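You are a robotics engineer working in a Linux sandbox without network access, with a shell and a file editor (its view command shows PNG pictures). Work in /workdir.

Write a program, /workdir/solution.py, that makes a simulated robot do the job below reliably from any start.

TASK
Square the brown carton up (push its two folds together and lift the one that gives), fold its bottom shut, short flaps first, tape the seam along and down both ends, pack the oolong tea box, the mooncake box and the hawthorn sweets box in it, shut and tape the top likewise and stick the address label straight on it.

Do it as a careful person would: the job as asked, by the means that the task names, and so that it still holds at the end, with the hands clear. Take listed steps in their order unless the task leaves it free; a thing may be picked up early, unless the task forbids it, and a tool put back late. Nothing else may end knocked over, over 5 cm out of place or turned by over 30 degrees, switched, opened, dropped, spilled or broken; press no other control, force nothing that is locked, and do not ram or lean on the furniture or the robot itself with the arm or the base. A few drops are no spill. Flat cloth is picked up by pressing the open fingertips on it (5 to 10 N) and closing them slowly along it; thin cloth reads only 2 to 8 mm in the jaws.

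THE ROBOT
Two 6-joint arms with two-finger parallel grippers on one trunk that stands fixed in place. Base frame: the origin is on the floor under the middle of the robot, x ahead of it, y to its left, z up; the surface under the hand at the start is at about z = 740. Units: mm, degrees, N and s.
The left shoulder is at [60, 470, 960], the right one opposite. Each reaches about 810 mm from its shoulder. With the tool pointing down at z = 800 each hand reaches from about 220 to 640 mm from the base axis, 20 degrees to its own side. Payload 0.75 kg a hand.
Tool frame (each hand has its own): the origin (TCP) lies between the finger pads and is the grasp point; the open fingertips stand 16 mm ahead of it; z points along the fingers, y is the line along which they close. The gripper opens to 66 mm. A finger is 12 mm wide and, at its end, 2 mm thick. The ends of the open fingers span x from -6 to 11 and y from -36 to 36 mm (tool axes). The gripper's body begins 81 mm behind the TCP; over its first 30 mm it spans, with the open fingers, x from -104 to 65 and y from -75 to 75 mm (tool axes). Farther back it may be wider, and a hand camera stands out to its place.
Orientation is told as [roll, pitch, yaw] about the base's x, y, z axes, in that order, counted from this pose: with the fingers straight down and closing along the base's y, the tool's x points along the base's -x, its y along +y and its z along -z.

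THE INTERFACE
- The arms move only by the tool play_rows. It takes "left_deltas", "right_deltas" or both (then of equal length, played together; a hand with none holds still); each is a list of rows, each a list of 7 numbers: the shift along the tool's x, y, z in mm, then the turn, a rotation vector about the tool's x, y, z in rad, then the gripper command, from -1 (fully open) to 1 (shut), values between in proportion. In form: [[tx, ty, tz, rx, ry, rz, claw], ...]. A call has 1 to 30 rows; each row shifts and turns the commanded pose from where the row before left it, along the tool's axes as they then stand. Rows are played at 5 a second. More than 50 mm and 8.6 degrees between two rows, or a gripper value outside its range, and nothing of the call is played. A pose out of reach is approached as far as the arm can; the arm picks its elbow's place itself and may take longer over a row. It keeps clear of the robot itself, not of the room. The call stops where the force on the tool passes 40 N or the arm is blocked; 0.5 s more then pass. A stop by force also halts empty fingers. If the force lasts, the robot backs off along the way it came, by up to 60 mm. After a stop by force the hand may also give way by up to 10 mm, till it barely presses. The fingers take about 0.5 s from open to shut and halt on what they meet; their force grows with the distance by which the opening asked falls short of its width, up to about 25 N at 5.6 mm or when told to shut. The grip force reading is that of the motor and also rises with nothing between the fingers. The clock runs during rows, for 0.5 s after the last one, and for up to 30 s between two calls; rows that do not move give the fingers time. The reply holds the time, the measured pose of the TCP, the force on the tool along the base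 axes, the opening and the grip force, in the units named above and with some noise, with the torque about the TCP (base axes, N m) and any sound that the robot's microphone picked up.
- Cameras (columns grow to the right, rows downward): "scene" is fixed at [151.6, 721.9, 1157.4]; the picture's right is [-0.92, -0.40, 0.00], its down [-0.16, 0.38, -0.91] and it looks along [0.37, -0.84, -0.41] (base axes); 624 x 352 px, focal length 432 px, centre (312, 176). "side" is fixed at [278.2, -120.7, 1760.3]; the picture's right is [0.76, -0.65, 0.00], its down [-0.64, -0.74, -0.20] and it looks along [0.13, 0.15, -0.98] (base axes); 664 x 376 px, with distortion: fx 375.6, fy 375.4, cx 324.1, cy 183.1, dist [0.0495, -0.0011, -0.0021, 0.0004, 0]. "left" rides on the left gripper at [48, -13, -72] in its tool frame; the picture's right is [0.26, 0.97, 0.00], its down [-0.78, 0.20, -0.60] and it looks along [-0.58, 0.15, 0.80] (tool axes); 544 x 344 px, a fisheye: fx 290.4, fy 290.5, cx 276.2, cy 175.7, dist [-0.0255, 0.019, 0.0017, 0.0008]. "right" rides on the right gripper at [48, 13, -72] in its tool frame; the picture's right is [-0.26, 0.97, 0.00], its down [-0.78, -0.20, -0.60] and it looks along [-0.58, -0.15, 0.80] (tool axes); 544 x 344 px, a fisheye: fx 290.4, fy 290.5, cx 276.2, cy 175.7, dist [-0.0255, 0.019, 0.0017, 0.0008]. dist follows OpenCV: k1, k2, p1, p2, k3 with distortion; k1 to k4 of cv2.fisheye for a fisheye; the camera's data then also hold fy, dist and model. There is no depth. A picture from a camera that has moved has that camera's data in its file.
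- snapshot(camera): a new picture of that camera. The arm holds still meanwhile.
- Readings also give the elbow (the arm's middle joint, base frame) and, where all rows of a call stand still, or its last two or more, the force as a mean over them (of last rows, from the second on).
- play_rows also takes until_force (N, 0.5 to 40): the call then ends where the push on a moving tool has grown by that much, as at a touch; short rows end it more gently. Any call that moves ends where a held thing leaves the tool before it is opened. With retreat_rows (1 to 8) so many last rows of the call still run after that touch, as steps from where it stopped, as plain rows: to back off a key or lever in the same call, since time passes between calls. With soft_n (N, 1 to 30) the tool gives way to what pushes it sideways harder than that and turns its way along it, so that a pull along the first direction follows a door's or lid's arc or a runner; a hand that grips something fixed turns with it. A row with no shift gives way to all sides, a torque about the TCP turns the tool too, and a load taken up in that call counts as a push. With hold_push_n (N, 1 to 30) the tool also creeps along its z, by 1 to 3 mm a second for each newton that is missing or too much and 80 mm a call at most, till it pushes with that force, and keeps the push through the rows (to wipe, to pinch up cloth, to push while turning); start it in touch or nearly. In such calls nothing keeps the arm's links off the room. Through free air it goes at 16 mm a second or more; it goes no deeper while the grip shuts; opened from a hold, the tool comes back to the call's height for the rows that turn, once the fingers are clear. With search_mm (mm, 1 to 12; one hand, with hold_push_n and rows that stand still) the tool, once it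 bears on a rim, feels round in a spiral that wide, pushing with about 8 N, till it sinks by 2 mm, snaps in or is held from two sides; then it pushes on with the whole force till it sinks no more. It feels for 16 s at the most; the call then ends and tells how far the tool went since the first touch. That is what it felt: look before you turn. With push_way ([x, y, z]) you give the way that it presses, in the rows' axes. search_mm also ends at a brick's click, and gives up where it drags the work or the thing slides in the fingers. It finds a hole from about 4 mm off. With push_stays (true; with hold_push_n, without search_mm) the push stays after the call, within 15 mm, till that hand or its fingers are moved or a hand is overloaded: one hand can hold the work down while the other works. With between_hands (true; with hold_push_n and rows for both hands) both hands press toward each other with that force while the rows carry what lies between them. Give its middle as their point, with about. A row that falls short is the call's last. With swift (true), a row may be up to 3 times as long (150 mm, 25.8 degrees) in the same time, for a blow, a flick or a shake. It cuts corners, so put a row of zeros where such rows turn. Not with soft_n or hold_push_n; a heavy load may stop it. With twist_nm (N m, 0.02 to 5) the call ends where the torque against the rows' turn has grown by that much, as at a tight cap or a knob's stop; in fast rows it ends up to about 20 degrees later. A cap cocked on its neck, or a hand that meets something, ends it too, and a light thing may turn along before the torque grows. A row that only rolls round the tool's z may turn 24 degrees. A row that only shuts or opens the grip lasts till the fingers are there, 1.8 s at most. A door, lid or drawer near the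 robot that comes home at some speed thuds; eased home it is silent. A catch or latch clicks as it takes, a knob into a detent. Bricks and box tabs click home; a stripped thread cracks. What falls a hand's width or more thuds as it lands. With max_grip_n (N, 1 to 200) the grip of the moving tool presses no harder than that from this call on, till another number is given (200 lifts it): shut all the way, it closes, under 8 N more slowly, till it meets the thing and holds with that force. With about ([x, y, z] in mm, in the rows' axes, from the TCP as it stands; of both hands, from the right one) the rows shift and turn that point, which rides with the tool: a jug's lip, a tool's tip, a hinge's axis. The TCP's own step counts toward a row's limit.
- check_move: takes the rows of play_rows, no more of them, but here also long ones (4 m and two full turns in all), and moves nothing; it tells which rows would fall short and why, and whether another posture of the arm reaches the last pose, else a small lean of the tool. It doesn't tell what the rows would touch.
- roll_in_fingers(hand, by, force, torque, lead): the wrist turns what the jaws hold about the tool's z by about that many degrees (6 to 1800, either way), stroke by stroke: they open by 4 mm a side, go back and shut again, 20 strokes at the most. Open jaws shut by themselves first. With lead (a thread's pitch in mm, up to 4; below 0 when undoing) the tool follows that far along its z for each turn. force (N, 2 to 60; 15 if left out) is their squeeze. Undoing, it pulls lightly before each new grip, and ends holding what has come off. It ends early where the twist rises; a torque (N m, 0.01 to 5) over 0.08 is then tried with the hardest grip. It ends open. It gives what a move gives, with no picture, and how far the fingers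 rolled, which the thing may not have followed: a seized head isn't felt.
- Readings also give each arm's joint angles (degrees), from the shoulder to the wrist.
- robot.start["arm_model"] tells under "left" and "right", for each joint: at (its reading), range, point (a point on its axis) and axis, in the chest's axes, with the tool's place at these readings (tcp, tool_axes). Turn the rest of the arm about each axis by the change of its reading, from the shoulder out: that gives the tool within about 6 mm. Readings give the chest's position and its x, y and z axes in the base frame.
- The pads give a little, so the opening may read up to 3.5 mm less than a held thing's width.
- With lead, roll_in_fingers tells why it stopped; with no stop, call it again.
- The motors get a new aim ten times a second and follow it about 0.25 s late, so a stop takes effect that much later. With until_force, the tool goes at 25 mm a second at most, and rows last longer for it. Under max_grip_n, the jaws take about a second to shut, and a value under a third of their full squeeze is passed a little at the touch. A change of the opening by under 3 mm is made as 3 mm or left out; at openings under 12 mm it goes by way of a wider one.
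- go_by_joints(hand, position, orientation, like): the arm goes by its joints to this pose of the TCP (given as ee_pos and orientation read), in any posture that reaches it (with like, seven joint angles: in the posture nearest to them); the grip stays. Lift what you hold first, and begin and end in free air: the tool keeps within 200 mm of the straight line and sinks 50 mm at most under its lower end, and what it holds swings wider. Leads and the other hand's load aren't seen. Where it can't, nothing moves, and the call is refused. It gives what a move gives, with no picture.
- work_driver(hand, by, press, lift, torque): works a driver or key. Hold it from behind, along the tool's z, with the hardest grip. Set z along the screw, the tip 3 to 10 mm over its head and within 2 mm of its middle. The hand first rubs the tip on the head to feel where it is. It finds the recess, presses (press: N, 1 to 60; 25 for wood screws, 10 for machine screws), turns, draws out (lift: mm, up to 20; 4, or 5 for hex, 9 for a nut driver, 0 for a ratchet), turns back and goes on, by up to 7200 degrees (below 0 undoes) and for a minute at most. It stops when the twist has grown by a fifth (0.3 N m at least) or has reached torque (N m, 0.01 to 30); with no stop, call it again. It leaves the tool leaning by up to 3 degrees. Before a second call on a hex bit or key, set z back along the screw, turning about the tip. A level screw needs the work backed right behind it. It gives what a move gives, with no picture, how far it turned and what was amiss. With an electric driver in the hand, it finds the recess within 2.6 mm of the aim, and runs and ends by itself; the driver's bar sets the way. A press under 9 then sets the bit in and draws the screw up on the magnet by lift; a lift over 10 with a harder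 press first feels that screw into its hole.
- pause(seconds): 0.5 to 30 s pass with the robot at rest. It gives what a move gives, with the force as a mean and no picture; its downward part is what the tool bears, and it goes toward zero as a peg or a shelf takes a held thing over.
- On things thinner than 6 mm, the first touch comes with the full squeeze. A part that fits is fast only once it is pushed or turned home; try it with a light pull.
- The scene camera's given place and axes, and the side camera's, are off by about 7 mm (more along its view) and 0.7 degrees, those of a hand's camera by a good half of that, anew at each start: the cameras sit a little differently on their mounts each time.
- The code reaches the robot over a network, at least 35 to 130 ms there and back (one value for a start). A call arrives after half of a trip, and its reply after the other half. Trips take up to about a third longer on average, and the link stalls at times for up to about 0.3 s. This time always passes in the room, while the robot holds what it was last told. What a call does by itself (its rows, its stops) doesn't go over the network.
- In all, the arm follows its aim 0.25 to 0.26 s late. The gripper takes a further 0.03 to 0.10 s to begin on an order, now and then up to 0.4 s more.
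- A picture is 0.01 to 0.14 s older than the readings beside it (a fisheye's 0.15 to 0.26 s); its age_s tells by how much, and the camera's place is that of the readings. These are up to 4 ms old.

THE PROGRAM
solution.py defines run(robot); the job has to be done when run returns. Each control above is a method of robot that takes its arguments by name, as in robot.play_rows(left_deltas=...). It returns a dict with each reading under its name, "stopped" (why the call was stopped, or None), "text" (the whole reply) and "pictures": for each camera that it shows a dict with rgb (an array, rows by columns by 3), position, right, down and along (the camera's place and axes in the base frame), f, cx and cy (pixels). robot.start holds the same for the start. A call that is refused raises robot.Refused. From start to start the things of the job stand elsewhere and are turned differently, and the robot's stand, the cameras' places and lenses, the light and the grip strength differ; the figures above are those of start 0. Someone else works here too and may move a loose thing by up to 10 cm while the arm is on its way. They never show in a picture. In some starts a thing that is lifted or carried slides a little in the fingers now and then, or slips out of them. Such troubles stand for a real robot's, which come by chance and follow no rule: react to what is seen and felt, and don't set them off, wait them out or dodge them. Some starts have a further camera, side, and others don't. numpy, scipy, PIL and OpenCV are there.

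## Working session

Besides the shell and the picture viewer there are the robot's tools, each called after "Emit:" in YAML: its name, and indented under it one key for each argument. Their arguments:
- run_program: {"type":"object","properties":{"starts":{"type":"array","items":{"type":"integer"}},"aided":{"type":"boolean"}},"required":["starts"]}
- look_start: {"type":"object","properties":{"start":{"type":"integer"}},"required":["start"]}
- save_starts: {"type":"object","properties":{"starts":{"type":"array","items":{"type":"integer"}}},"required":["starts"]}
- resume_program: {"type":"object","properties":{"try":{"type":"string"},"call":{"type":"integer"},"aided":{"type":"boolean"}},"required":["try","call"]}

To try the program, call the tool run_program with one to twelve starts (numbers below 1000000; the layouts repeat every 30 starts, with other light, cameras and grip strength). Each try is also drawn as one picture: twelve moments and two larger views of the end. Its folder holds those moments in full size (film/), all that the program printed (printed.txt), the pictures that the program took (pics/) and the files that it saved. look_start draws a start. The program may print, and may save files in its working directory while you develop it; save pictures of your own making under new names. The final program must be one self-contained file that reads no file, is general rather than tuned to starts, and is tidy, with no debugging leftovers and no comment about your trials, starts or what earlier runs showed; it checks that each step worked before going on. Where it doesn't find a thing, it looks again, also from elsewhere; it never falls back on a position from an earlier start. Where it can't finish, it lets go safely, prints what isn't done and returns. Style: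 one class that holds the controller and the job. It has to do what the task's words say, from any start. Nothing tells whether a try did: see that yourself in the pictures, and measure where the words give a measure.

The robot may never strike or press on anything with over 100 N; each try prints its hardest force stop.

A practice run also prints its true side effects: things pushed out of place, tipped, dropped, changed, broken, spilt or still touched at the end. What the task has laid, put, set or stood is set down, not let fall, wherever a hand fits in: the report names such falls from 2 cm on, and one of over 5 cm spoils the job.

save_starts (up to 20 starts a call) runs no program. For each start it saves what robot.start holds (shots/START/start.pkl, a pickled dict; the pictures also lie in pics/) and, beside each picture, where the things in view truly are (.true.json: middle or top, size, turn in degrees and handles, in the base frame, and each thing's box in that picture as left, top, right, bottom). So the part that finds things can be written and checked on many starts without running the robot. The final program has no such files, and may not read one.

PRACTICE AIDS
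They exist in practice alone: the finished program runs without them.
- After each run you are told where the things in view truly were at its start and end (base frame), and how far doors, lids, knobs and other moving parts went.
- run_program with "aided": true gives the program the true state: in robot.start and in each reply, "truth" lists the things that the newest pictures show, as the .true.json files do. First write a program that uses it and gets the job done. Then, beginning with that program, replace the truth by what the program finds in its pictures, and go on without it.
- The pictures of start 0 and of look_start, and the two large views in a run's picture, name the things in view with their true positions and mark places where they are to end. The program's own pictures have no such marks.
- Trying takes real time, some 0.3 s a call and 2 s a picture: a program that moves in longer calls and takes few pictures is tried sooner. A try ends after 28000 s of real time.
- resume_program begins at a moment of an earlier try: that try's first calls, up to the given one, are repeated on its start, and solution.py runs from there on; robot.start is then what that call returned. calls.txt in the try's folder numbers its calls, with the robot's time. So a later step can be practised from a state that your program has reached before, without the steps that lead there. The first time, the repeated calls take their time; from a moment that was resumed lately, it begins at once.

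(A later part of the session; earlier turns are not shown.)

```bash
cd /workdir; ls dev dev/src; wc -l dev/src/*.py; cat dev/src/00_base.py dev/src/10_vision.py
```

```text
dev:
__pycache__
build.py
camerr.py
design.py
dry.py
dry2.py
dry3.py
ed.py
errfit.py
geo.py
job.py
lay.py
lay2.py
lib.py
mont.py
p.sh
pnp.py
pre.py
reach.py
src
st
st2
t.py
viz.py
wrap.py

dev/src:
00_base.py
10_vision.py
20_things.py
30_core.py
40_table.py
50_carton.py
60_tape.py
70_pack.py
80_label.py
  191 dev/src/00_base.py
  224 dev/src/10_vision.py
   93 dev/src/20_things.py
  311 dev/src/30_core.py
  270 dev/src/40_table.py
  273 dev/src/50_carton.py
  173 dev/src/60_tape.py
   57 dev/src/70_pack.py
   56 dev/src/80_label.py
 1648 total
"""Makes up a brown carton, packs three boxes in it, tapes it shut and labels it.

Lengths are in mm, angles in degrees, forces in N. Places are in the base frame. The pose of a
thing on the table is (x, y, heading). The pose of a hand is the TCP and a matrix whose columns
are the tool's axes.
"""
import itertools
import re

import cv2
import numpy as np
from scipy.ndimage import distance_transform_edt, gaussian_filter1d, map_coordinates
from scipy.optimize import least_squares
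from scipy.spatial.transform import Rotation


# ---------------------------------------------------------------------------------- geometry

def vec(*values):
    return np.array(values, float)


AHEAD, LEFTWARD, UP = np.eye(3)
TABLE = 740.0


def norm(v):
    return np.linalg.norm(v, axis=-1)


def unit(v):
    return v / norm(v)


def cos(angle):
    return np.cos(np.radians(angle))


def sin(angle):
    return np.sin(np.radians(angle))


def wrap(angle, period=360):
    return (angle + period / 2) % period - period / 2


def heading(angle):
    return vec(cos(angle), sin(angle), 0)


def bearing(v):
    return np.degrees(np.arctan2(v[1], v[0]))


def turn(axis, angle=1.0):
    """The rotation by angle times the length of axis."""
    return cv2.Rodrigues(np.radians(angle) * np.asarray(axis, float))[0]


def turn_of(matrix):
    """The rotation vector of a matrix."""
    return np.degrees(Rotation.from_matrix(matrix).as_rotvec())


def frame(along, closing):
    """Tool axes with the fingers pointing one way and closing as nearly as can be another."""
    z = unit(along)
    y = unit(closing - z * (z @ closing))
    return np.column_stack([np.cross(y, z), y, z])


def placed(points, pose):
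    """Points of a thing, given in its own axes from the table top, in the base frame."""
    return points @ turn(UP, pose[2]).T + (pose[0], pose[1], TABLE)


def aim(place=None, axes=None, claw=None, push=None):
    """A waypoint of a hand. What is left out stays as it was; push is the force to exert."""
    given = {'place': place, 'axes': axes, 'claw': claw, 'push': push}
    return {key: value for key, value in given.items() if value is not None}


def tip_aim(place, axes, claw=None, push=None, corner=0):
    """A waypoint given by the fingertips: by their middle, or by a corner along the tool's x."""
    return aim(place - axes @ vec(6 * corner, 0, 16), axes, claw, push)


def opening(width):
    return 1 - width / 33


# -------------------------------------------------------------------------------------- arms
# The six joints of either arm are counted in the left arm's sense.

HANDS = LEFT, RIGHT = 'left', 'right'
SIDE = {LEFT: 1, RIGHT: -1}
SHOULDER = {LEFT: vec(60, 470, 960), RIGHT: vec(60, -470, 960)}
JOINT_SENSE = {LEFT: np.ones(6), RIGHT: vec(-1, 1, 1, -1, 1, -1)}
UPPER_ARM, FOREARM, HAND_LENGTH, ELBOW_SET = 305.94, 300.0, 200.0, 11.31
JOINT_LOW, JOINT_HIGH = vec(-175, -104, 2, -175, -105, -175), vec(175, 70, 178, 175, 126, 175)
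JOINT_STIFFNESS = vec(2.3, 4.6, 4.5, 1.5, 2.5, 1.0)  # N m per degree
JOINT_FRICTION = vec(.18, .85, .42, .2, .25, .28)  # degrees by which a joint trails its command
TOOL_DOWN = np.diag([-1.0, 1.0, -1.0])
OPEN, SHUT = -1.0, 1.0
NO_PUSH = np.zeros(3)


def links(hand, q):
    """The elbow, the wrist, and the frames of the waist, the forearm, the wrist and the tool."""
    waist = turn(UP, -q[0])
    elbow = SHOULDER[hand] + UPPER_ARM * waist @ vec(sin(q[1] + ELBOW_SET), 0, cos(q[1] + ELBOW_SET))
    forearm = waist @ turn(LEFTWARD, q[1] + q[2] - 90) @ turn(AHEAD, -q[3])
    flange = forearm @ turn(LEFTWARD, q[4]) @ turn(AHEAD, -q[5])
    return elbow, elbow + FOREARM * forearm[:, 0], waist, forearm, flange[:, ::-1] * (-1, 1, 1)


def forward(hand, q):
    _, wrist, _, _, axes = links(hand, q)
    return wrist + HAND_LENGTH * axes[:, 2], axes


def inverse(hand, place, axes, near=None):
    """Joint angles for a pose: nearest to near, or else with the wrist bent down.

    A pose that is too far away gives the outstretched arm, which is outside the joints' range.
    """
    wrist = place - HAND_LENGTH * axes[:, 2] - SHOULDER[hand]
    span = norm(wrist)
    lift = np.degrees(np.arctan2(wrist[2], norm(wrist[:2])) + np.arccos(np.clip(
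        (UPPER_ARM ** 2 + span ** 2 - FOREARM ** 2) / (2 * UPPER_ARM * span), -1, 1)))
    bend = np.degrees(np.arccos(np.clip(
        (span ** 2 - UPPER_ARM ** 2 - FOREARM ** 2) / (2 * UPPER_ARM * FOREARM), -1, 1)))
    forearm = turn(UP, bearing(wrist)) @ turn(LEFTWARD, bend - lift)
    m = forearm.T @ (axes * (-1, 1, 1))[:, ::-1]
    q = vec(-bearing(wrist), 90 - lift - ELBOW_SET, bend + ELBOW_SET, -bearing((-m[2, 0], m[1, 0])),
            np.degrees(np.arccos(np.clip(m[0, 0], -1, 1))), -bearing((m[0, 2], m[0, 1])))
    if near is None:
        return q
    flipped = q * (1, 1, 1, 1, -1, 1) + (0, 0, 0, 180, 0, 180)
    return near + min(wrap(q - near), wrap(flipped - near), key=lambda step: np.abs(step).sum())


def joint_margin(q):
    """How far a posture is from the joints' limits and from the outstretched arm."""
    return min((q - JOINT_LOW).min(), (JOINT_HIGH - q).min(), q[2] - ELBOW_SET - 12)


def jacobian(hand, q, point):
    """The shift of a point of the tool frame (m per radian) by each joint, one row a joint."""
    elbow, wrist, waist, forearm, axes = links(hand, q)
    pivots = np.array([SHOULDER[hand], SHOULDER[hand], elbow, wrist, wrist, wrist])
    ways = np.array([-UP, waist[:, 1], waist[:, 1], -forearm[:, 0], forearm[:, 1], -axes[:, 2]])
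    return np.cross(ways, wrist + axes @ (point + (0, 0, HAND_LENGTH)) - pivots) / 1000


def reaches(hand, waypoint, margin=4):
    """Whether a waypoint lies within the joints' range, away from the straight wrist."""
    q = inverse(hand, waypoint['place'], waypoint['axes'])
    return joint_margin(q) > margin and q[4] > 8


def facing(angle, tilt, roll=0):
    """Tool axes with the fingers tilted from straight down toward a heading, the camera behind them.

    With roll the wrist also leans to the left of that heading.
    """
    return turn(UP, angle) @ turn(AHEAD, -roll) @ turn(LEFTWARD, -tilt) @ TOOL_DOWN


def sag(hand, q):
    """The degrees by which the arm's own weight bends its joints."""
    elbow, wrist = links(hand, q)[:2]
    outward = heading(-q[0])
    return vec(0, (elbow + 2 * wrist - 3 * SHOULDER[hand]) @ outward / 920, (wrist - elbow) @ outward / 750, 0, 0, 0)


def camera_mount(hand):
    """The place and the axes (right, down, along) of a hand's camera in the tool frame."""
    axes = turn(UP, -15 * SIDE[hand]) @ turn(LEFTWARD, -36.5) @ turn(UP, 90)
    return vec(48, -13 * SIDE[hand], -72), axes


def viewing(hand, eye, target, downward):
    """The waypoint that has the hand's camera at eye, with the target above the fingers."""
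    offset, mount = camera_mount(hand)
    along = unit(target - eye)
    right = unit(np.cross(downward, along))
    axes = np.column_stack([right, np.cross(along, right), along]) @ turn(AHEAD, -12) @ mount.T
    return aim(eye - axes @ offset, axes)


# ------------------------------------------------------------------------------------ vision
# A shape is an array of quadrilaterals, each wound anticlockwise as seen from outside.

TABLE_TOP, CARD, TAPE, YELLOW, RED, GREEN, GREY, DARK, WHITE, UNSEEN = range(10)
# Logarithms of red and blue over green, relative to the table top, of the first seven colours.
TINTS = np.array([(0, 0), (.38, -.2), (.57, -.47), (.42, -.8), (1, 0), (-.3, -.15), (.16, .11)])
CARTON_COLOURS = (CARD, TAPE)
NEARBY = (10, 5, 3)  # pixels by which an edge is looked for, round by round
CELL = 4.0
PLAN = np.stack(np.meshgrid(np.arange(120, 900, CELL), np.arange(-640, 680, CELL), indexing='ij'), -1)
BLOCK_FACES = np.array([(0, 1, 3, 2), (4, 6, 7, 5), (0, 4, 5, 1), (2, 3, 7, 6), (0, 2, 6, 4), (1, 5, 7, 3)])


def corners(*spans):
    return np.array(list(itertools.product(*spans)), float)


def block(xs, ys, zs):
    return corners(xs, ys, zs)[BLOCK_FACES]


def disc(centre, radius, side=1):
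    """A level disc that faces up (side 1) or down (side -1)."""
    rim = centre + radius * np.array([heading(side * 15 * i) for i in range(25)])
    return np.array([(centre, *rim[i:i + 3]) for i in range(0, 24, 2)])


def project(view, points):
    """The pixels at which a view shows points."""
    local = (points - view['eye']) @ view['axes']
    radius = norm(local[..., :2]) + 1e-9
    k = view.get('dist')
    if view.get('model') == 'fisheye':
        slant = np.minimum(np.arctan2(radius, local[..., 2]), 1.5)
        flat = local[..., :2] * (slant * np.polyval([*k[::-1], 1], slant ** 2) / radius)[..., None]
    else:
        flat = local[..., :2] / np.maximum(local[..., 2], radius / 2)[..., None]
        if k is not None:
            x, y, r2 = flat[..., 0], flat[..., 1], norm(flat) ** 2
            gain = np.polyval([k[4], k[1], k[0], 1], r2)
            flat = np.stack([x * gain + 2 * k[2] * x * y + k[3] * (r2 + 2 * x * x),
                             y * gain + 2 * k[3] * x * y + k[2] * (r2 + 2 * y * y)], -1)
    return flat * (view['f'], view.get('fy', view['f'])) + (view['cx'], view['cy'])


def lookup(image, pixels, outside, order=0):
    return map_coordinates(image, np.moveaxis(pixels[..., ::-1], -1, 0), order=order, cval=outside)


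def plan_at(height):
    return np.dstack([PLAN, np.full(PLAN.shape[:2], TABLE + height)])


def cells(points):
    """The (column, row) places of points on the plan."""
    return ((points[..., :2] - PLAN[0, 0]) / CELL)[..., ::-1]


def sort_colours(view, usual):
    """Names the colour of each pixel, with the table top as the reference.

    usual is the table's tint and brightness in the camera's last picture, or None. Returns
    them for this picture.
    """
    logs = np.log(cv2.GaussianBlur(view['rgb'].astype(np.float32), (0, 0), 1) + 4)
    tones = np.dstack([logs[..., 0] - logs[..., 1], logs[..., 2] - logs[..., 1], logs[..., 1]])
    pixels = project(view, plan_at(0)[42:112, 40:280])
    seen = np.column_stack([lookup(tones[..., i], pixels, np.nan).ravel() for i in range(3)])
    seen = seen[np.isfinite(seen[:, 0])]
    if usual is None:
        seen = seen[seen[:, 2] > np.percentile(seen[:, 2], 80) - .6]
        usual = np.median(seen[seen[:, 0] < np.percentile(seen[:, 0], 30)], 0)
    for _ in range(5):
        alike = (norm(seen[:, :2] - usual[:2]) < .08) & (np.abs(seen[:, 2] - usual[2]) < .5)
        if alike.sum() > 150:
            usual = np.median(seen[alike], 0)
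    tones -= usual
    colour = norm(tones[:, :, None, :2] - TINTS).argmin(2).astype(np.uint8)
    colour[(colour == GREY) & (tones[..., 2] > .1)] = WHITE
    colour[((colour == GREY) & (tones[..., 2] < -.35)) | (logs.max(2) < usual[2] - 1.3)] = DARK
    view['colour'] = colour
    view['light'] = ((view['rgb'] + 4.0) / np.exp(usual[2] + vec(usual[0], 0, usual[1]))).astype(np.float32)
    return usual


def screens(colours):
    """The colours of what may hide a thing of these colours: the robot, and the carton."""
    return (DARK, UNSEEN) if CARD in colours else (DARK, UNSEEN, CARD)


def share(views, height, colours):
    """For each cell of the plan at a height, the share of the views that show these colours."""
    plane = plan_at(height)
    seen = np.array([lookup(view['colour'], project(view, plane), UNSEEN) for view in views])
    hits = np.isin(seen, colours)
    return (hits.sum(0) / ((hits | ~np.isin(seen, screens(colours))).sum(0) + .3)).astype(np.float32)


def footprint(shape, margin=0):
    """The cells of the plan that lie under a shape or within a margin of it."""
    mask = np.zeros(PLAN.shape[:2], np.uint8)
    for quad in cells(shape):
        cv2.fillPoly(mask, [np.int32(quad * 16)], 1, shift=4)
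    return room(mask > 0) <= margin


def room(taken):
    """For each cell of the plan, the distance to the nearest one that is taken."""
    return CELL * distance_transform_edt(~taken)


def stencil(shape, angle, radius):
    """The cells that a shape covers when turned by angle, in a square of so many cells a side."""
    mask = np.zeros((2 * radius + 1,) * 2, np.uint8)
    for quad in shape @ turn(UP, angle).T:
        cv2.fillPoly(mask, [np.int32((quad[:, 1::-1] / CELL + radius) * 16)], 1, shift=4)
    return mask


def search(parts, angles, allowed=True):
    """The pose at which (shape, plan of shares) parts match best, and its score up to 1."""
    radius = int(max(norm(shape[..., :2]).max() for shape, _ in parts) / CELL) + 6
    best = None, -np.inf
    for angle in angles:
        score = 0
        for shape, shares in parts:
            inside = stencil(shape, angle, radius)
            around = cv2.dilate(inside, np.ones((9, 9), np.uint8)) - inside
            kernel = inside / inside.sum() - .5 * around / around.sum()
            score = score + cv2.filter2D(shares, -1, kernel, borderType=cv2.BORDER_CONSTANT) / len(parts)
        score = np.where(allowed, score, -1)
        cell = np.unravel_index(score.argmax(), score.shape)
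        if score[cell] > best[1]:
            best = vec(*PLAN[cell], angle), score[cell]
    return best


def search_near(views, shape, pose, colours):
    """The pose near a given one at which the views show the corners of a shape in its colours."""
    points = np.unique(shape.reshape(-1, 3).round(-1), axis=0) * (.9, .9, .95)
    shifts = corners(np.arange(-140, 141, 14), np.arange(-140, 141, 14), (0,))
    best = None, -np.inf
    for angle in pose[2] + np.arange(-48, 49, 12):
        spots = placed(points, (*pose[:2], angle)) + shifts[:, None]
        seen = np.concatenate([lookup(view['colour'], project(view, spots), DARK) for view in views], 1)
        score = np.isin(seen, colours).sum(1) + (seen == DARK).sum(1) / 2
        if score.max() > best[1]:
            best = vec(*pose[:2] + shifts[score.argmax(), :2], angle, *pose[3:]), score.max()
    return best[0]


def outline(view, shape):
    """Points on the outline of a shape in a view: (first corner, second corner, part of the way
    between them), their pixels, and the outward normals there."""
    normals = np.cross(shape[:, 2] - shape[:, 0], shape[:, 3] - shape[:, 1])
    faces = np.flatnonzero((normals * (view['eye'] - shape[:, 0])).sum(1) > 0)
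    first = 4 * faces[:, None] + (0, 1, 2, 3)
    second = np.roll(first, -1, 1)
    points = shape.reshape(-1, 3)
    steps = np.linspace(0, 1, 6, endpoint=False)[:, None]
    rims = project(view, points[first][:, :, None] * (1 - steps) + points[second][:, :, None] * steps)
    covered = np.zeros([2 * size for size in view['colour'].shape], np.uint8)
    for rim in rims:
        cv2.fillPoly(covered, [np.int32(rim.reshape(-1, 2) * 32)], 1, shift=4)
    first, second = first.ravel(), second.ravel()
    counts = np.round(norm(project(view, points[first]) - project(view, points[second])) / 6).astype(int)
    part = np.concatenate([(np.arange(count) + .5) / max(count, 1) for count in (0, *counts)])[:, None]
    first, second = np.repeat(first, counts), np.repeat(second, counts)
    pixels, further = (project(view, points[first] * (1 - t) + points[second] * t) for t in (part, part + 1e-3))
    normals = (further - pixels)[:, ::-1] * (-1, 1) / (norm(further - pixels)[:, None] + 1e-12)
    free = np.all([lookup(covered, 2 * (pixels + normals * out), 1) == 0 for out in (1, 4)], 0)
    return (first[free], second[free], part[free]), pixels[free], normals[free]


def match_outline(view, shape, colours, reach):
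    """Looks up to reach pixels across the outline of a shape for the edge of these colours.

    Returns the outline points that found one, the edge's pixels, the normals, and the number
    of outline points that nothing hides.
    """
    points, pixels, normals = outline(view, shape)
    steps = np.arange(-reach - 5, reach + 5.1, .5)
    across = pixels[:, None] + normals[:, None] * steps[:, None]
    seen = lookup(view['colour'], across, DARK)
    inside = np.isin(seen, colours)
    if WHITE in colours:
        weights, beyond = np.full(3, .1), ~inside
    else:
        weights = np.exp(np.insert(TINTS[colours[0]], 1, 0))
        weights, beyond = unit(weights - weights.mean()), ~inside & (seen != DARK)
    contrast = lookup(view['light'] @ np.float32(weights), across, 0, order=1)
    fall = -gaussian_filter1d(contrast, 2, axis=1, order=1)
    fall *= np.roll(inside, 5, 1) & np.roll(beyond, -5, 1) & np.roll(beyond, -8, 1) & (np.abs(steps) <= reach)
    best = (fall * np.exp(-(steps / reach) ** 2)).argmax(1)
    rows = np.arange(len(best))
    found = fall[rows, best] > .006
    middle = len(steps) // 2
    shown = found | ~np.isin(seen[:, [middle - 6, middle + 6]], screens(colours)).any(1)
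    return [part[found] for part in points], across[rows, best][found], normals[found], shown.sum()


def fit(shape_of, guess, spread, views, colours, reaches=(20, 10, 5, 3)):
    """Fits the values of a shape so that its outline follows the edges of its colours.

    Returns the values and the share of the visible outline that agrees with them.
    """
    guess = np.asarray(guess, float)

    def misses(values):
        points = shape_of(values).reshape(-1, 3)
        return np.concatenate([
            ((project(view, points[first] * (1 - part) + points[second] * part) - pixels) * normals).sum(1)
            for view, ((first, second, part), pixels, normals, _) in zip(views, matches)])

    scaled = np.zeros(len(guess))
    for reach in reaches:
        shape = shape_of(guess + scaled * spread)
        matches = [match_outline(view, shape, colours, reach) for view in views]
        scaled = least_squares(lambda s: np.r_[misses(guess + s * spread), s], scaled, loss='cauchy',
                               f_scale=max(1, reach / 4), max_nfev=8, xtol=1e-4, ftol=1e-4).x
    values = guess + scaled * spread
    return values, (np.abs(misses(values)) < 1.5).sum() / (sum(match[3] for match in matches) + 5)
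```

```bash
cd /workdir; cat dev/src/20_things.py dev/src/30_core.py
```

```text
# ------------------------------------------------------------------------------------ things

# The flat carton, about its middle. The fold that gives is at +x, the bottom flaps are at -y.
FLAT = np.concatenate([block((-170, -30), (-47, 47), (0, 8)), block((-166.5, -33.5), (-117, 117), (4, 8)),
                       block((-30, 170), (-51, 51), (0, 12)), block((-26.5, 166.5), (-121, 121), (9, 12)),
                       block((-166.5, 26.5), (-121, 121), (0, 3))])
FLAT_RIM = np.concatenate([corners(np.linspace(-170, 170, 15), (-121, 121), (0,)),
                           corners((-170, 170), np.linspace(-121, 121, 11), (0,))])
FINGER_LANE = block((-215, 260), (-45, 45), (0, 1))
SQUARING_ROOM = np.concatenate([FLAT_RIM, corners((-205, -190), (-30, 0, 30), (0,)),
                                corners((200, 230, 260, 290), (-70, 0, 70), (0,))])
LONG_HINGE, SHORT_HINGE = 51, 47  # from the middle of the walls
ON_FLAPS, ON_BOTTOM = LONG_HINGE + 70, LONG_HINGE + 3  # heights of that middle over the table
PIVOT = 24  # from that middle toward the open end
STRAIGHT, FOLDED = (0, 0, 0, 0), (90, 90, 90, 90)
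BOXES = {'mooncake box': (RED, (110, 56, 36)), 'hawthorn sweets box': (YELLOW, (85, 45, 32)),
         'oolong tea box': (GREEN, (105, 54, 40))}
# Where each box goes: along the carton, and how far above its floor. The last lies on the other two.
PACKED_AT = {'oolong tea box': (30, 0), 'mooncake box': (-30, 0), 'hawthorn sweets box': (0, 40)}
FLOOR = 6
# The tape gun's x runs from the handle toward the roller; lying, its z is up.
GUN_MIDDLE = vec(0, 0, 29)
GUN_HANDLE = block((-153, -27), (-29, -9), (-17, 17))
GUN_HUB = np.concatenate([disc(vec(35.5, 8, 25 * side), 37, side) for side in (1, -1)])
GUN_ROLL = disc(vec(35.5, 8, 24), 55)
GUN_RED = np.concatenate([GUN_HANDLE, GUN_HUB])
GUN_BULK = np.concatenate([GUN_HANDLE, GUN_ROLL, block((80, 154), (-63, -5), (-29, 29))]) + GUN_MIDDLE
GUN_ROLLER, ROLLER_RADIUS = vec(141.5, -50.5, 0), 10
GUN_HOLD, GUN_PIVOT, HANDLE_WIDTH = vec(-50, -19, -7), vec(-46, -19, -13), 23
GUN_DROOP = 46  # by which it is let swing down in the fingers
# The label's x runs from its free end into the feeder.
LABEL = block((-57, 57), (-38, 38), (74.5, 75))
FEEDER = block((-34, 84), (-60, 60), (0, 75))


def box_shape(size):
    return block((-size[0] / 2, size[0] / 2), (-size[1] / 2, size[1] / 2), (0, size[2]))


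def carton_shape(upper, lower, corner=90):
    """The opened carton about its middle, with its long walls along x and its flaps at both ends of z.

    upper and lower are the flaps' inward angles at the walls toward -y, +x, +y and -x.
    """
    slant = 70 * heading(corner)
    posts = [-100 * AHEAD - slant, 100 * AHEAD - slant, 100 * AHEAD + slant, -100 * AHEAD + slant]
    parts = []
    for i, post in enumerate(posts):
        side = posts[(i + 1) % 4] - post
        hinge = SHORT_HINGE if i % 2 else LONG_HINGE
        panels = [block((0, 3), (0, norm(side)), (-hinge, hinge))]
        for end, angle in (1, upper[i]), (-1, lower[i]):
            flap = block((0, 3), (3.5, norm(side) - 3.5), sorted((0, 70 * end)))
            panels.append(flap @ turn(LEFTWARD, angle * end) + UP * hinge * end)
        parts.append(np.concatenate(panels) @ [np.cross(unit(side), UP), unit(side), UP] + post)
    return np.concatenate(parts)


def lying_carton(corner, far=STRAIGHT):
    """The carton on a long wall, about that wall's middle, with open flaps toward -y."""
    return (carton_shape(STRAIGHT, far, corner) + 70 * heading(corner)) @ turn(AHEAD, 90).T + 3 * UP


def standing_carton(level, upper):
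    """The carton on end, with its middle at the level ON_FLAPS or ON_BOTTOM."""
    return carton_shape(upper, STRAIGHT if level == ON_FLAPS else FOLDED) + UP * level


def pivot_height(rolled):
    """The height of the point by which the carton is squeezed, when rolled so far off its open flaps."""
    return 103 * sin(rolled) + max((ON_FLAPS - PIVOT) * cos(rolled), -(ON_BOTTOM + PIVOT) * cos(rolled))


def rolled_carton(rolled):
    """The carton with its bottom shut, about that point."""
    return (carton_shape(FOLDED, STRAIGHT) + UP * PIVOT) @ turn(LEFTWARD, -rolled).T + UP * pivot_height(rolled)


def gun_axes(lean):
    """The axes of the gun on its roller, travelling along x with its handle leaning that way."""
    return turn(LEFTWARD, lean) @ np.column_stack([-UP, -AHEAD, LEFTWARD])


def hand_points(width):
    """Points on the surface of a hand in the tool frame, with its fingers so far open."""
    fingers = [corners((-6 - .34 * back, 6 + .34 * back), vec(-1, 1) * (width / 2 + 2 + .32 * back), (16 - back,))
               for back in (0, 16, 36, 56, 76)]
    return np.concatenate([*fingers, corners((-22, 22), (-75, -38, 0, 38, 75), (-81, -112)),
                           corners((45, 65), (-30, 0, 30), (-82, -103)),
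                           corners((-65, -92, -120), (-30, 30), (-110, -150)),
                           corners((-35, 35), (-35, 35), (-150, -195, -235))])


# ----------------------------------------------------------------------------------- the job

FINGERTIPS = vec(0, 0, 16)
FAST, BRISK, SLOW, CREEP = 200, 120, 70, 40  # mm/s
# Pairs of waypoints for looking: at the carton, at each hand's side of the table, and from elsewhere.
REST, OVERVIEW, *ELSEWHERE = (
    {hand: viewing(hand, vec(x, y * SIDE[hand], z), vec(at_x, at_y * SIDE[hand], at_z), UP) for hand in HANDS}
    for x, y, z, at_x, at_y, at_z in [(300, 320, 1110, 390, 0, 820), (290, 320, 1140, 440, 310, 740),
                                      (460, 240, 1150, 420, 60, 780), (260, 170, 1150, 420, 120, 780),
                                      (420, 460, 1150, 440, 250, 760)])
HOVER = 110
BOX_GRIP, GUN_WEIGHT, TOP_PRESS, END_PRESS, SQUEEZE = 10, 5, 12, 13, 14
TAPE_DROP, HOLD_AT = 66, 58
PACKING_TILT, PACKING_ROLL = 4, 9
SHELF_FRONT, SHELF_HEIGHT = 192, 95
PARKING = {LEFT: vec(420, 300), RIGHT: vec(380, -330)}
SQUARING_POSE = vec(420, 45, -90)
STANDING_POSE = vec(370, 70, 80)
WORK_POSE = vec(352, 45, 46)
ROLLING_POSE = vec(393, -8, 11)
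PACKING_POSE = {LEFT: vec(370, 50, 60), RIGHT: vec(365, -35, 55)}
LABEL_ASIDE = -12
ROLLING_POSTURE = vec(68, 5, 140, 45, -27, -30)
LABEL_POSTURE = vec(-40, 20, 120, -45, -55, 115)
# Where the hand cameras look at the flat carton from (y to the hand's own side), and their roll.
SURVEY = {LEFT: [(350, 450, 1090, 120), (470, 480, 1000, 30), (300, 230, 1040, 30),
                 (260, 290, 1060, -50), (540, 240, 1060, -80), (350, 420, 1050, -130)],
          RIGHT: [(300, 470, 1090, 80), (530, 320, 970, 60), (270, 220, 1110, 70),
                  (300, 130, 1050, -90), (510, 90, 1080, -90), (320, 440, 1100, -110)]}


class Packer:
    """The controller of both arms, and the job."""

    def __init__(self, robot):
        self.robot = robot
        self.reading = robot.start
        self.fixed_cameras = [name for name in robot.start['pictures'] if name not in HANDS]
        self.table_tone = {}
        self.mount_error = {name: np.zeros(6) for name in robot.start['pictures']}
        self.joint_error = {hand: np.zeros(6) for hand in HANDS}
        self.goal = {hand: aim(claw=OPEN) for hand in HANDS}
        self.command, self.slack, self.trim = {}, {}, {}
        self.contact = {hand: FINGERTIPS for hand in HANDS}
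        self.adrift = set()
        self.table_top = self.furniture = self.gun_home = None
        self.things, self.packed, self.rips = {}, {}, 0
        self.level = self.gun_grip = self.stop_reason = None
        for hand in HANDS:
            self.stay(hand)

    # ------------------------------------------------------------------------------- moving

    def read_joints(self, hand):
        axes = Rotation.from_euler('xyz', self.reading[hand + '_orientation'], degrees=True).as_matrix()
        near = np.delete(self.reading[hand + '_joint angles'], 2) * JOINT_SENSE[hand]
        return inverse(hand, vec(*self.reading[hand + '_ee_pos']), axes @ TOOL_DOWN, near)

    def joints(self, hand):
        return self.read_joints(hand) + self.joint_error[hand]

    def pose(self, hand):
        return forward(hand, self.joints(hand))

    def lag(self, hand):
        """How far the hand is from where it was sent."""
        return self.pose(hand)[0] - self.goal[hand]['place']

    def width(self, hand):
        return self.reading[hand + '_width']

    def stay(self, hand):
        """Takes the place where the hand has come to rest as its goal."""
        self.goal[hand] = {**self.goal[hand], **aim(*self.pose(hand), push=NO_PUSH), 'q': self.joints(hand)}
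        self.command[hand] = forward(hand, self.read_joints(hand))
        self.slack[hand], self.trim[hand] = np.zeros(6), np.zeros(6)
        self.adrift.add(hand)

    def row_to(self, hand, goal):
        """The row that leads to a goal, allowing for the joints' errors, friction and softness."""
        q = goal['q']
        self.slack[hand] = np.clip(self.slack[hand] + 3 * (q - self.goal[hand]['q']), -JOINT_FRICTION, JOINT_FRICTION)
        torque = jacobian(hand, q, self.contact[hand]) @ goal['push']
        if hand == LEFT and self.gun_grip is not None:
            torque += jacobian(hand, q, self.gun_grip[0]) @ UP * GUN_WEIGHT
        bend = torque / JOINT_STIFFNESS - sag(hand, q)
        place, axes = forward(hand, q - self.joint_error[hand] + self.slack[hand] + self.trim[hand] + bend)
        old_place, old_axes = self.command[hand]
        step = np.r_[(place - old_place) @ old_axes, turn_of(old_axes.T @ axes)]
        step /= max(1, norm(step[:3]) / 49, norm(step[3:]) / 8.4)
        self.goal[hand], self.command[hand] = goal, (old_place + old_axes @ step[:3], old_axes @ turn(step[3:]))
        return [*step[:3].tolist(), *np.radians(step[3:]).tolist(), float(goal['claw'])]

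    def move(self, paths, speed=BRISK, rest=0, **options):
        """Plays {hand: waypoints} in straight lines, then rest still rows. False if it was stopped."""
        goals = {hand: [self.goal[hand]] for hand in paths}
        for waypoints in zip(*paths.values()):
            legs = {hand: (goals[hand][-1], {**goals[hand][-1], **point}) for hand, point in zip(paths, waypoints)}
            count = int(np.ceil(max(max(norm(b['place'] - a['place']) * 5 / min(speed, 170),
                                        norm(turn_of(b['axes'] @ a['axes'].T)) / min(7, speed / 16),
                                        norm(b['push'] - a['push']) / 3, 1) for a, b in legs.values())))
            for hand, (a, b) in legs.items():
                swing = turn_of(b['axes'] @ a['axes'].T)
                for part in np.arange(1, count + 1) / count:
                    place, push = (a[key] + part * (b[key] - a[key]) for key in ('place', 'push'))
                    axes = turn(swing, part) @ a['axes']
                    q = inverse(hand, place, axes, goals[hand][-1]['q'])
                    if joint_margin(q) < 0:
                        raise RuntimeError(f'the {hand} hand does not reach {place.round()}')
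                    goals[hand].append({**aim(place, axes, b['claw'], push), 'q': q})
        goals = {hand: path[1:] + path[-1:] * rest for hand, path in goals.items()}
        for first in range(0, len(next(iter(goals.values()))), 30):
            rows = {hand + '_deltas': [self.row_to(hand, goal) for goal in path[first:first + 30]]
                    for hand, path in goals.items()}
            self.reading = self.robot.play_rows(**rows, **options)
            self.rips += len(re.findall(r'\brip\b', self.reading['text']))
            if self.reading['stopped']:
                self.take_stop(paths)
                return False
            if 'out of reach' in self.reading['text']:
                self.adrift.update(paths)
        return True

    def take_stop(self, moving):
        """A stop leaves both hands where they are. One that was only holding something down presses again."""
        reason = self.reading['stopped']
        holding = {hand: [goal] for hand, goal in self.goal.items()
                   if hand not in moving and hand + ' hand' not in reason and goal['push'].any()}
        for hand in HANDS:
            self.stay(hand)
        if holding:
            self.move(holding, CREEP)
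        self.stop_reason = reason

    def go(self, paths, speed=BRISK, rest=0, **options):
        """As move, on a way where nothing ought to stop the hands."""
        if not self.move(paths, speed, rest, **options):
            raise RuntimeError(f'the arm was stopped ({self.stop_reason})')

    def shifted(self, hand, shift, **changes):
        return aim(self.goal[hand]['place'] + shift, **changes)

    def settle(self, *hands, within=1.2):
        """Trims the commands till hands in free air are at their goals."""
        for _ in range(3):
            off = [hand for hand in hands if norm(self.lag(hand)) > within]
            if not off:
                return
            for hand in off:
                error = np.clip(self.goal[hand]['q'] - self.joints(hand), -1.5, 1.5)
                self.trim[hand] = self.trim[hand] + error
                self.slack[hand] = np.where(np.abs(error) > .07, np.sign(error) * JOINT_FRICTION, self.slack[hand])
            self.go({hand: [aim()] for hand in off}, rest=1)

    def bear(self, pushes, depth=25):
        """Creeps hands on till they exert these forces: {hand: force}. False if they sink past a depth."""
        def sunk(since):
            return max((self.pose(hand)[0] - since[hand]) @ unit(push) for hand, push in pushes.items())

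        start = {hand: self.pose(hand)[0] for hand in pushes}
        while sunk(start) < depth:
            before = {hand: self.pose(hand)[0] for hand in pushes}
            self.move({hand: [self.shifted(hand, unit(push) * (self.lag(hand) @ unit(push)), push=push)]
                       for hand, push in pushes.items()}, CREEP, rest=1)
            if sunk(before) < .7:
                return True
        return False

    def by_joints(self, hand, q):
        """Lets the robot take a hand to a posture, which also makes its command known exactly."""
        read = q - self.joint_error[hand]
        place, axes = forward(hand, read)
        angles = Rotation.from_matrix(axes @ TOOL_DOWN).as_euler('xyz', degrees=True)
        self.reading = self.robot.go_by_joints(hand=hand, position=place.tolist(), orientation=angles.tolist(),
                                               like=np.insert(read * JOINT_SENSE[hand], 2, 0).tolist())
        if self.reading['stopped']:
            self.take_stop((hand,))
            raise RuntimeError(f'the arm was stopped ({self.stop_reason})')
        self.stay(hand)
        self.goal[hand].update(aim(*forward(hand, q)), q=q)
        self.command[hand] = place, axes
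        self.adrift.discard(hand)

    def travel(self, targets, rest=0):
        """Swings hands by their joints from one pose in free air to another: {hand: waypoint}."""
        ends = {}
        for hand, target in targets.items():
            ends[hand] = inverse(hand, target['place'], target['axes'])
            if self.goal[hand]['q'][4] < 0:
                self.by_joints(hand, ends[hand])
            elif hand in self.adrift or norm(self.lag(hand)) > 15:
                self.by_joints(hand, self.goal[hand]['q'])
            self.trim[hand] = np.zeros(6)
        for count in itertools.count(1):
            paths = {hand: [forward(hand, q) for q in np.linspace(self.goal[hand]['q'], end, count + 1)]
                     for hand, end in ends.items()}
            if all(norm(b[0] - a[0]) < 34 and np.trace(a[1].T @ b[1]) > 1 + 2 * cos(7)
                   for path in paths.values() for a, b in zip(path, path[1:])):
                break
        self.go({hand: [{**targets[hand], **aim(*pose)} for pose in path[1:]] for hand, path in paths.items()},
                FAST, rest)

    def retire(self, *hands):
        """Takes hands from free air to their resting places, where they look at the carton."""
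        self.travel({hand: {**REST[hand], 'claw': OPEN, 'push': NO_PUSH} for hand in hands}, rest=2)

    def wait(self, seconds):
        self.reading = self.robot.pause(seconds=seconds)

    # ------------------------------------------------------------------------------- seeing

    def look(self, *cameras):
        """New views from these cameras."""
        views = []
        for name in cameras:
            view = dict(self.robot.snapshot(camera=name)['pictures'][name], camera=name)
            view['told'] = vec(*view['position']), np.column_stack([view['right'], view['down'], view['along']])
            if name in HANDS:
                view['q'] = self.read_joints(name)
                place, axes = forward(name, view['q'])
                view['told'] = (view['told'][0] - place) @ axes, axes.T @ view['told'][1]
            self.place_camera(view)
            self.table_tone[name] = sort_colours(view, self.table_tone.get(name))
            views.append(view)
        return views

    def place_camera(self, view):
        """Puts a view's camera where the calibration says that it truly is."""
        name = view['camera']
        error = self.mount_error[name]
        view['eye'], view['axes'] = view['told'][0] + error[3:], turn(error[:3]) @ view['told'][1]
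        if name in HANDS:
            place, axes = forward(name, view['q'] + self.joint_error[name])
            view['eye'], view['axes'] = place + axes @ view['eye'], axes @ view['axes']

    def find_flat(self, views):
        """The flat carton. The slots between its upper flaps tell its ends apart."""
        pose, score = search([(FLAT, share(views, 8, CARTON_COLOURS))], range(0, 180, 4))
        if score < .5:
            return None
        pose, _ = fit(lambda v: placed(FLAT, v), pose, (20, 20, 8), views, CARTON_COLOURS)
        darkness = []
        for end in (-1, 1):
            strip = placed(corners(np.arange(10, 51, 2) * end, np.r_[-110:-60:5, 65:115:5], (9,)), pose)
            dips = []
            for view in views:
                pixels = project(view, strip)
                light = lookup(view['light'][..., 0], pixels, np.nan, order=1).reshape(21, 2, -1).mean(2)
                card = np.isin(lookup(view['colour'], pixels, DARK), CARTON_COLOURS).reshape(21, 2, -1).mean((0, 2))
                dips += list((1 - light.min(0) / np.median(light, 0))[card > .75])
            darkness.append(np.nanmean([0, *dips]))
        if darkness[1] > darkness[0]:
            pose[2] += 180
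        pose, support = fit(lambda v: placed(FLAT, v), pose, (20, 20, 8), views, CARTON_COLOURS, (5, 3))
        return (FLAT, vec(*pose[:2], wrap(pose[2] + 90) - 90)) if support > .2 else None

    def look_from(self, post, hands=HANDS):
        """Takes hands from free air to a post, open, and returns views from them and the fixed cameras."""
        self.travel({hand: {**post[hand], 'claw': OPEN, 'push': NO_PUSH} for hand in hands}, rest=2)
        return self.look(*hands, *self.fixed_cameras)

    def insist(self, finder, name, hands=HANDS):
        """What a finder makes of new views. If it finds nothing, the hands look from elsewhere."""
        for post in [REST, OVERVIEW][::1 if name == 'carton' else -1] + ELSEWHERE:
            found = finder(self.look_from(post, hands))
            if found is not None:
                return found
        raise RuntimeError(f'the {name} is not to be seen')

    def calibrate(self):
        """Finds the errors of the joints and the cameras from views of the flat carton.

        Returns the views.
        """
        for _ in range(3):
            _, rough = self.insist(self.find_flat, 'carton')
            target = vec(np.clip(rough[0], 370, 480), np.clip(rough[1], 30, 170), TABLE)
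            views = []
            for stations in zip(*SURVEY.values()):
                targets = {}
                for hand, (x, y, z, roll) in zip(SURVEY, stations):
                    eye = vec(x, y * SIDE[hand], z)
                    targets[hand] = viewing(hand, eye, target, turn(unit(target - eye), roll * SIDE[hand]) @ AHEAD)
                self.travel(targets, rest=2)
                views += self.look(*HANDS)
            views += self.look_from(OVERVIEW) + self.look_from(REST)
            if self.adjust(views, rough):
                return views
        raise RuntimeError('the cameras do not agree with one another')

    def adjust(self, views, rough):
        """Fits the errors to views of the flat carton. True if they explain them."""
        names = list(self.mount_error)
        before = dict(self.joint_error)
        spreads = [vec(20, 20, 5), vec(1.2, .5, .5, 3, .8, 2), vec(1.2, .5, .5, 3, .8, 2)]
        spreads += [vec(.5, .5, .5, 3, 3, 3) * (1 if name in HANDS else 2) for name in names]

        def shape_of(values):
            errors = values[3:].reshape(-1, 6)
            self.joint_error, self.mount_error = dict(zip(HANDS, errors)), dict(zip(names, errors[2:]))
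            for view in views:
                self.place_camera(view)
            return placed(FLAT, values[:3])

        spread = np.concatenate(spreads)
        _, support = fit(shape_of, np.r_[rough, 0 * spread[3:]], spread, views, CARTON_COLOURS, (40, 24, 12, 6, 3, 3))
        for hand in HANDS:
            q = self.goal[hand]['q'] + self.joint_error[hand] - before[hand]
            self.goal[hand] = {**self.goal[hand], **aim(*forward(hand, q)), 'q': q}
        return support > .7
```

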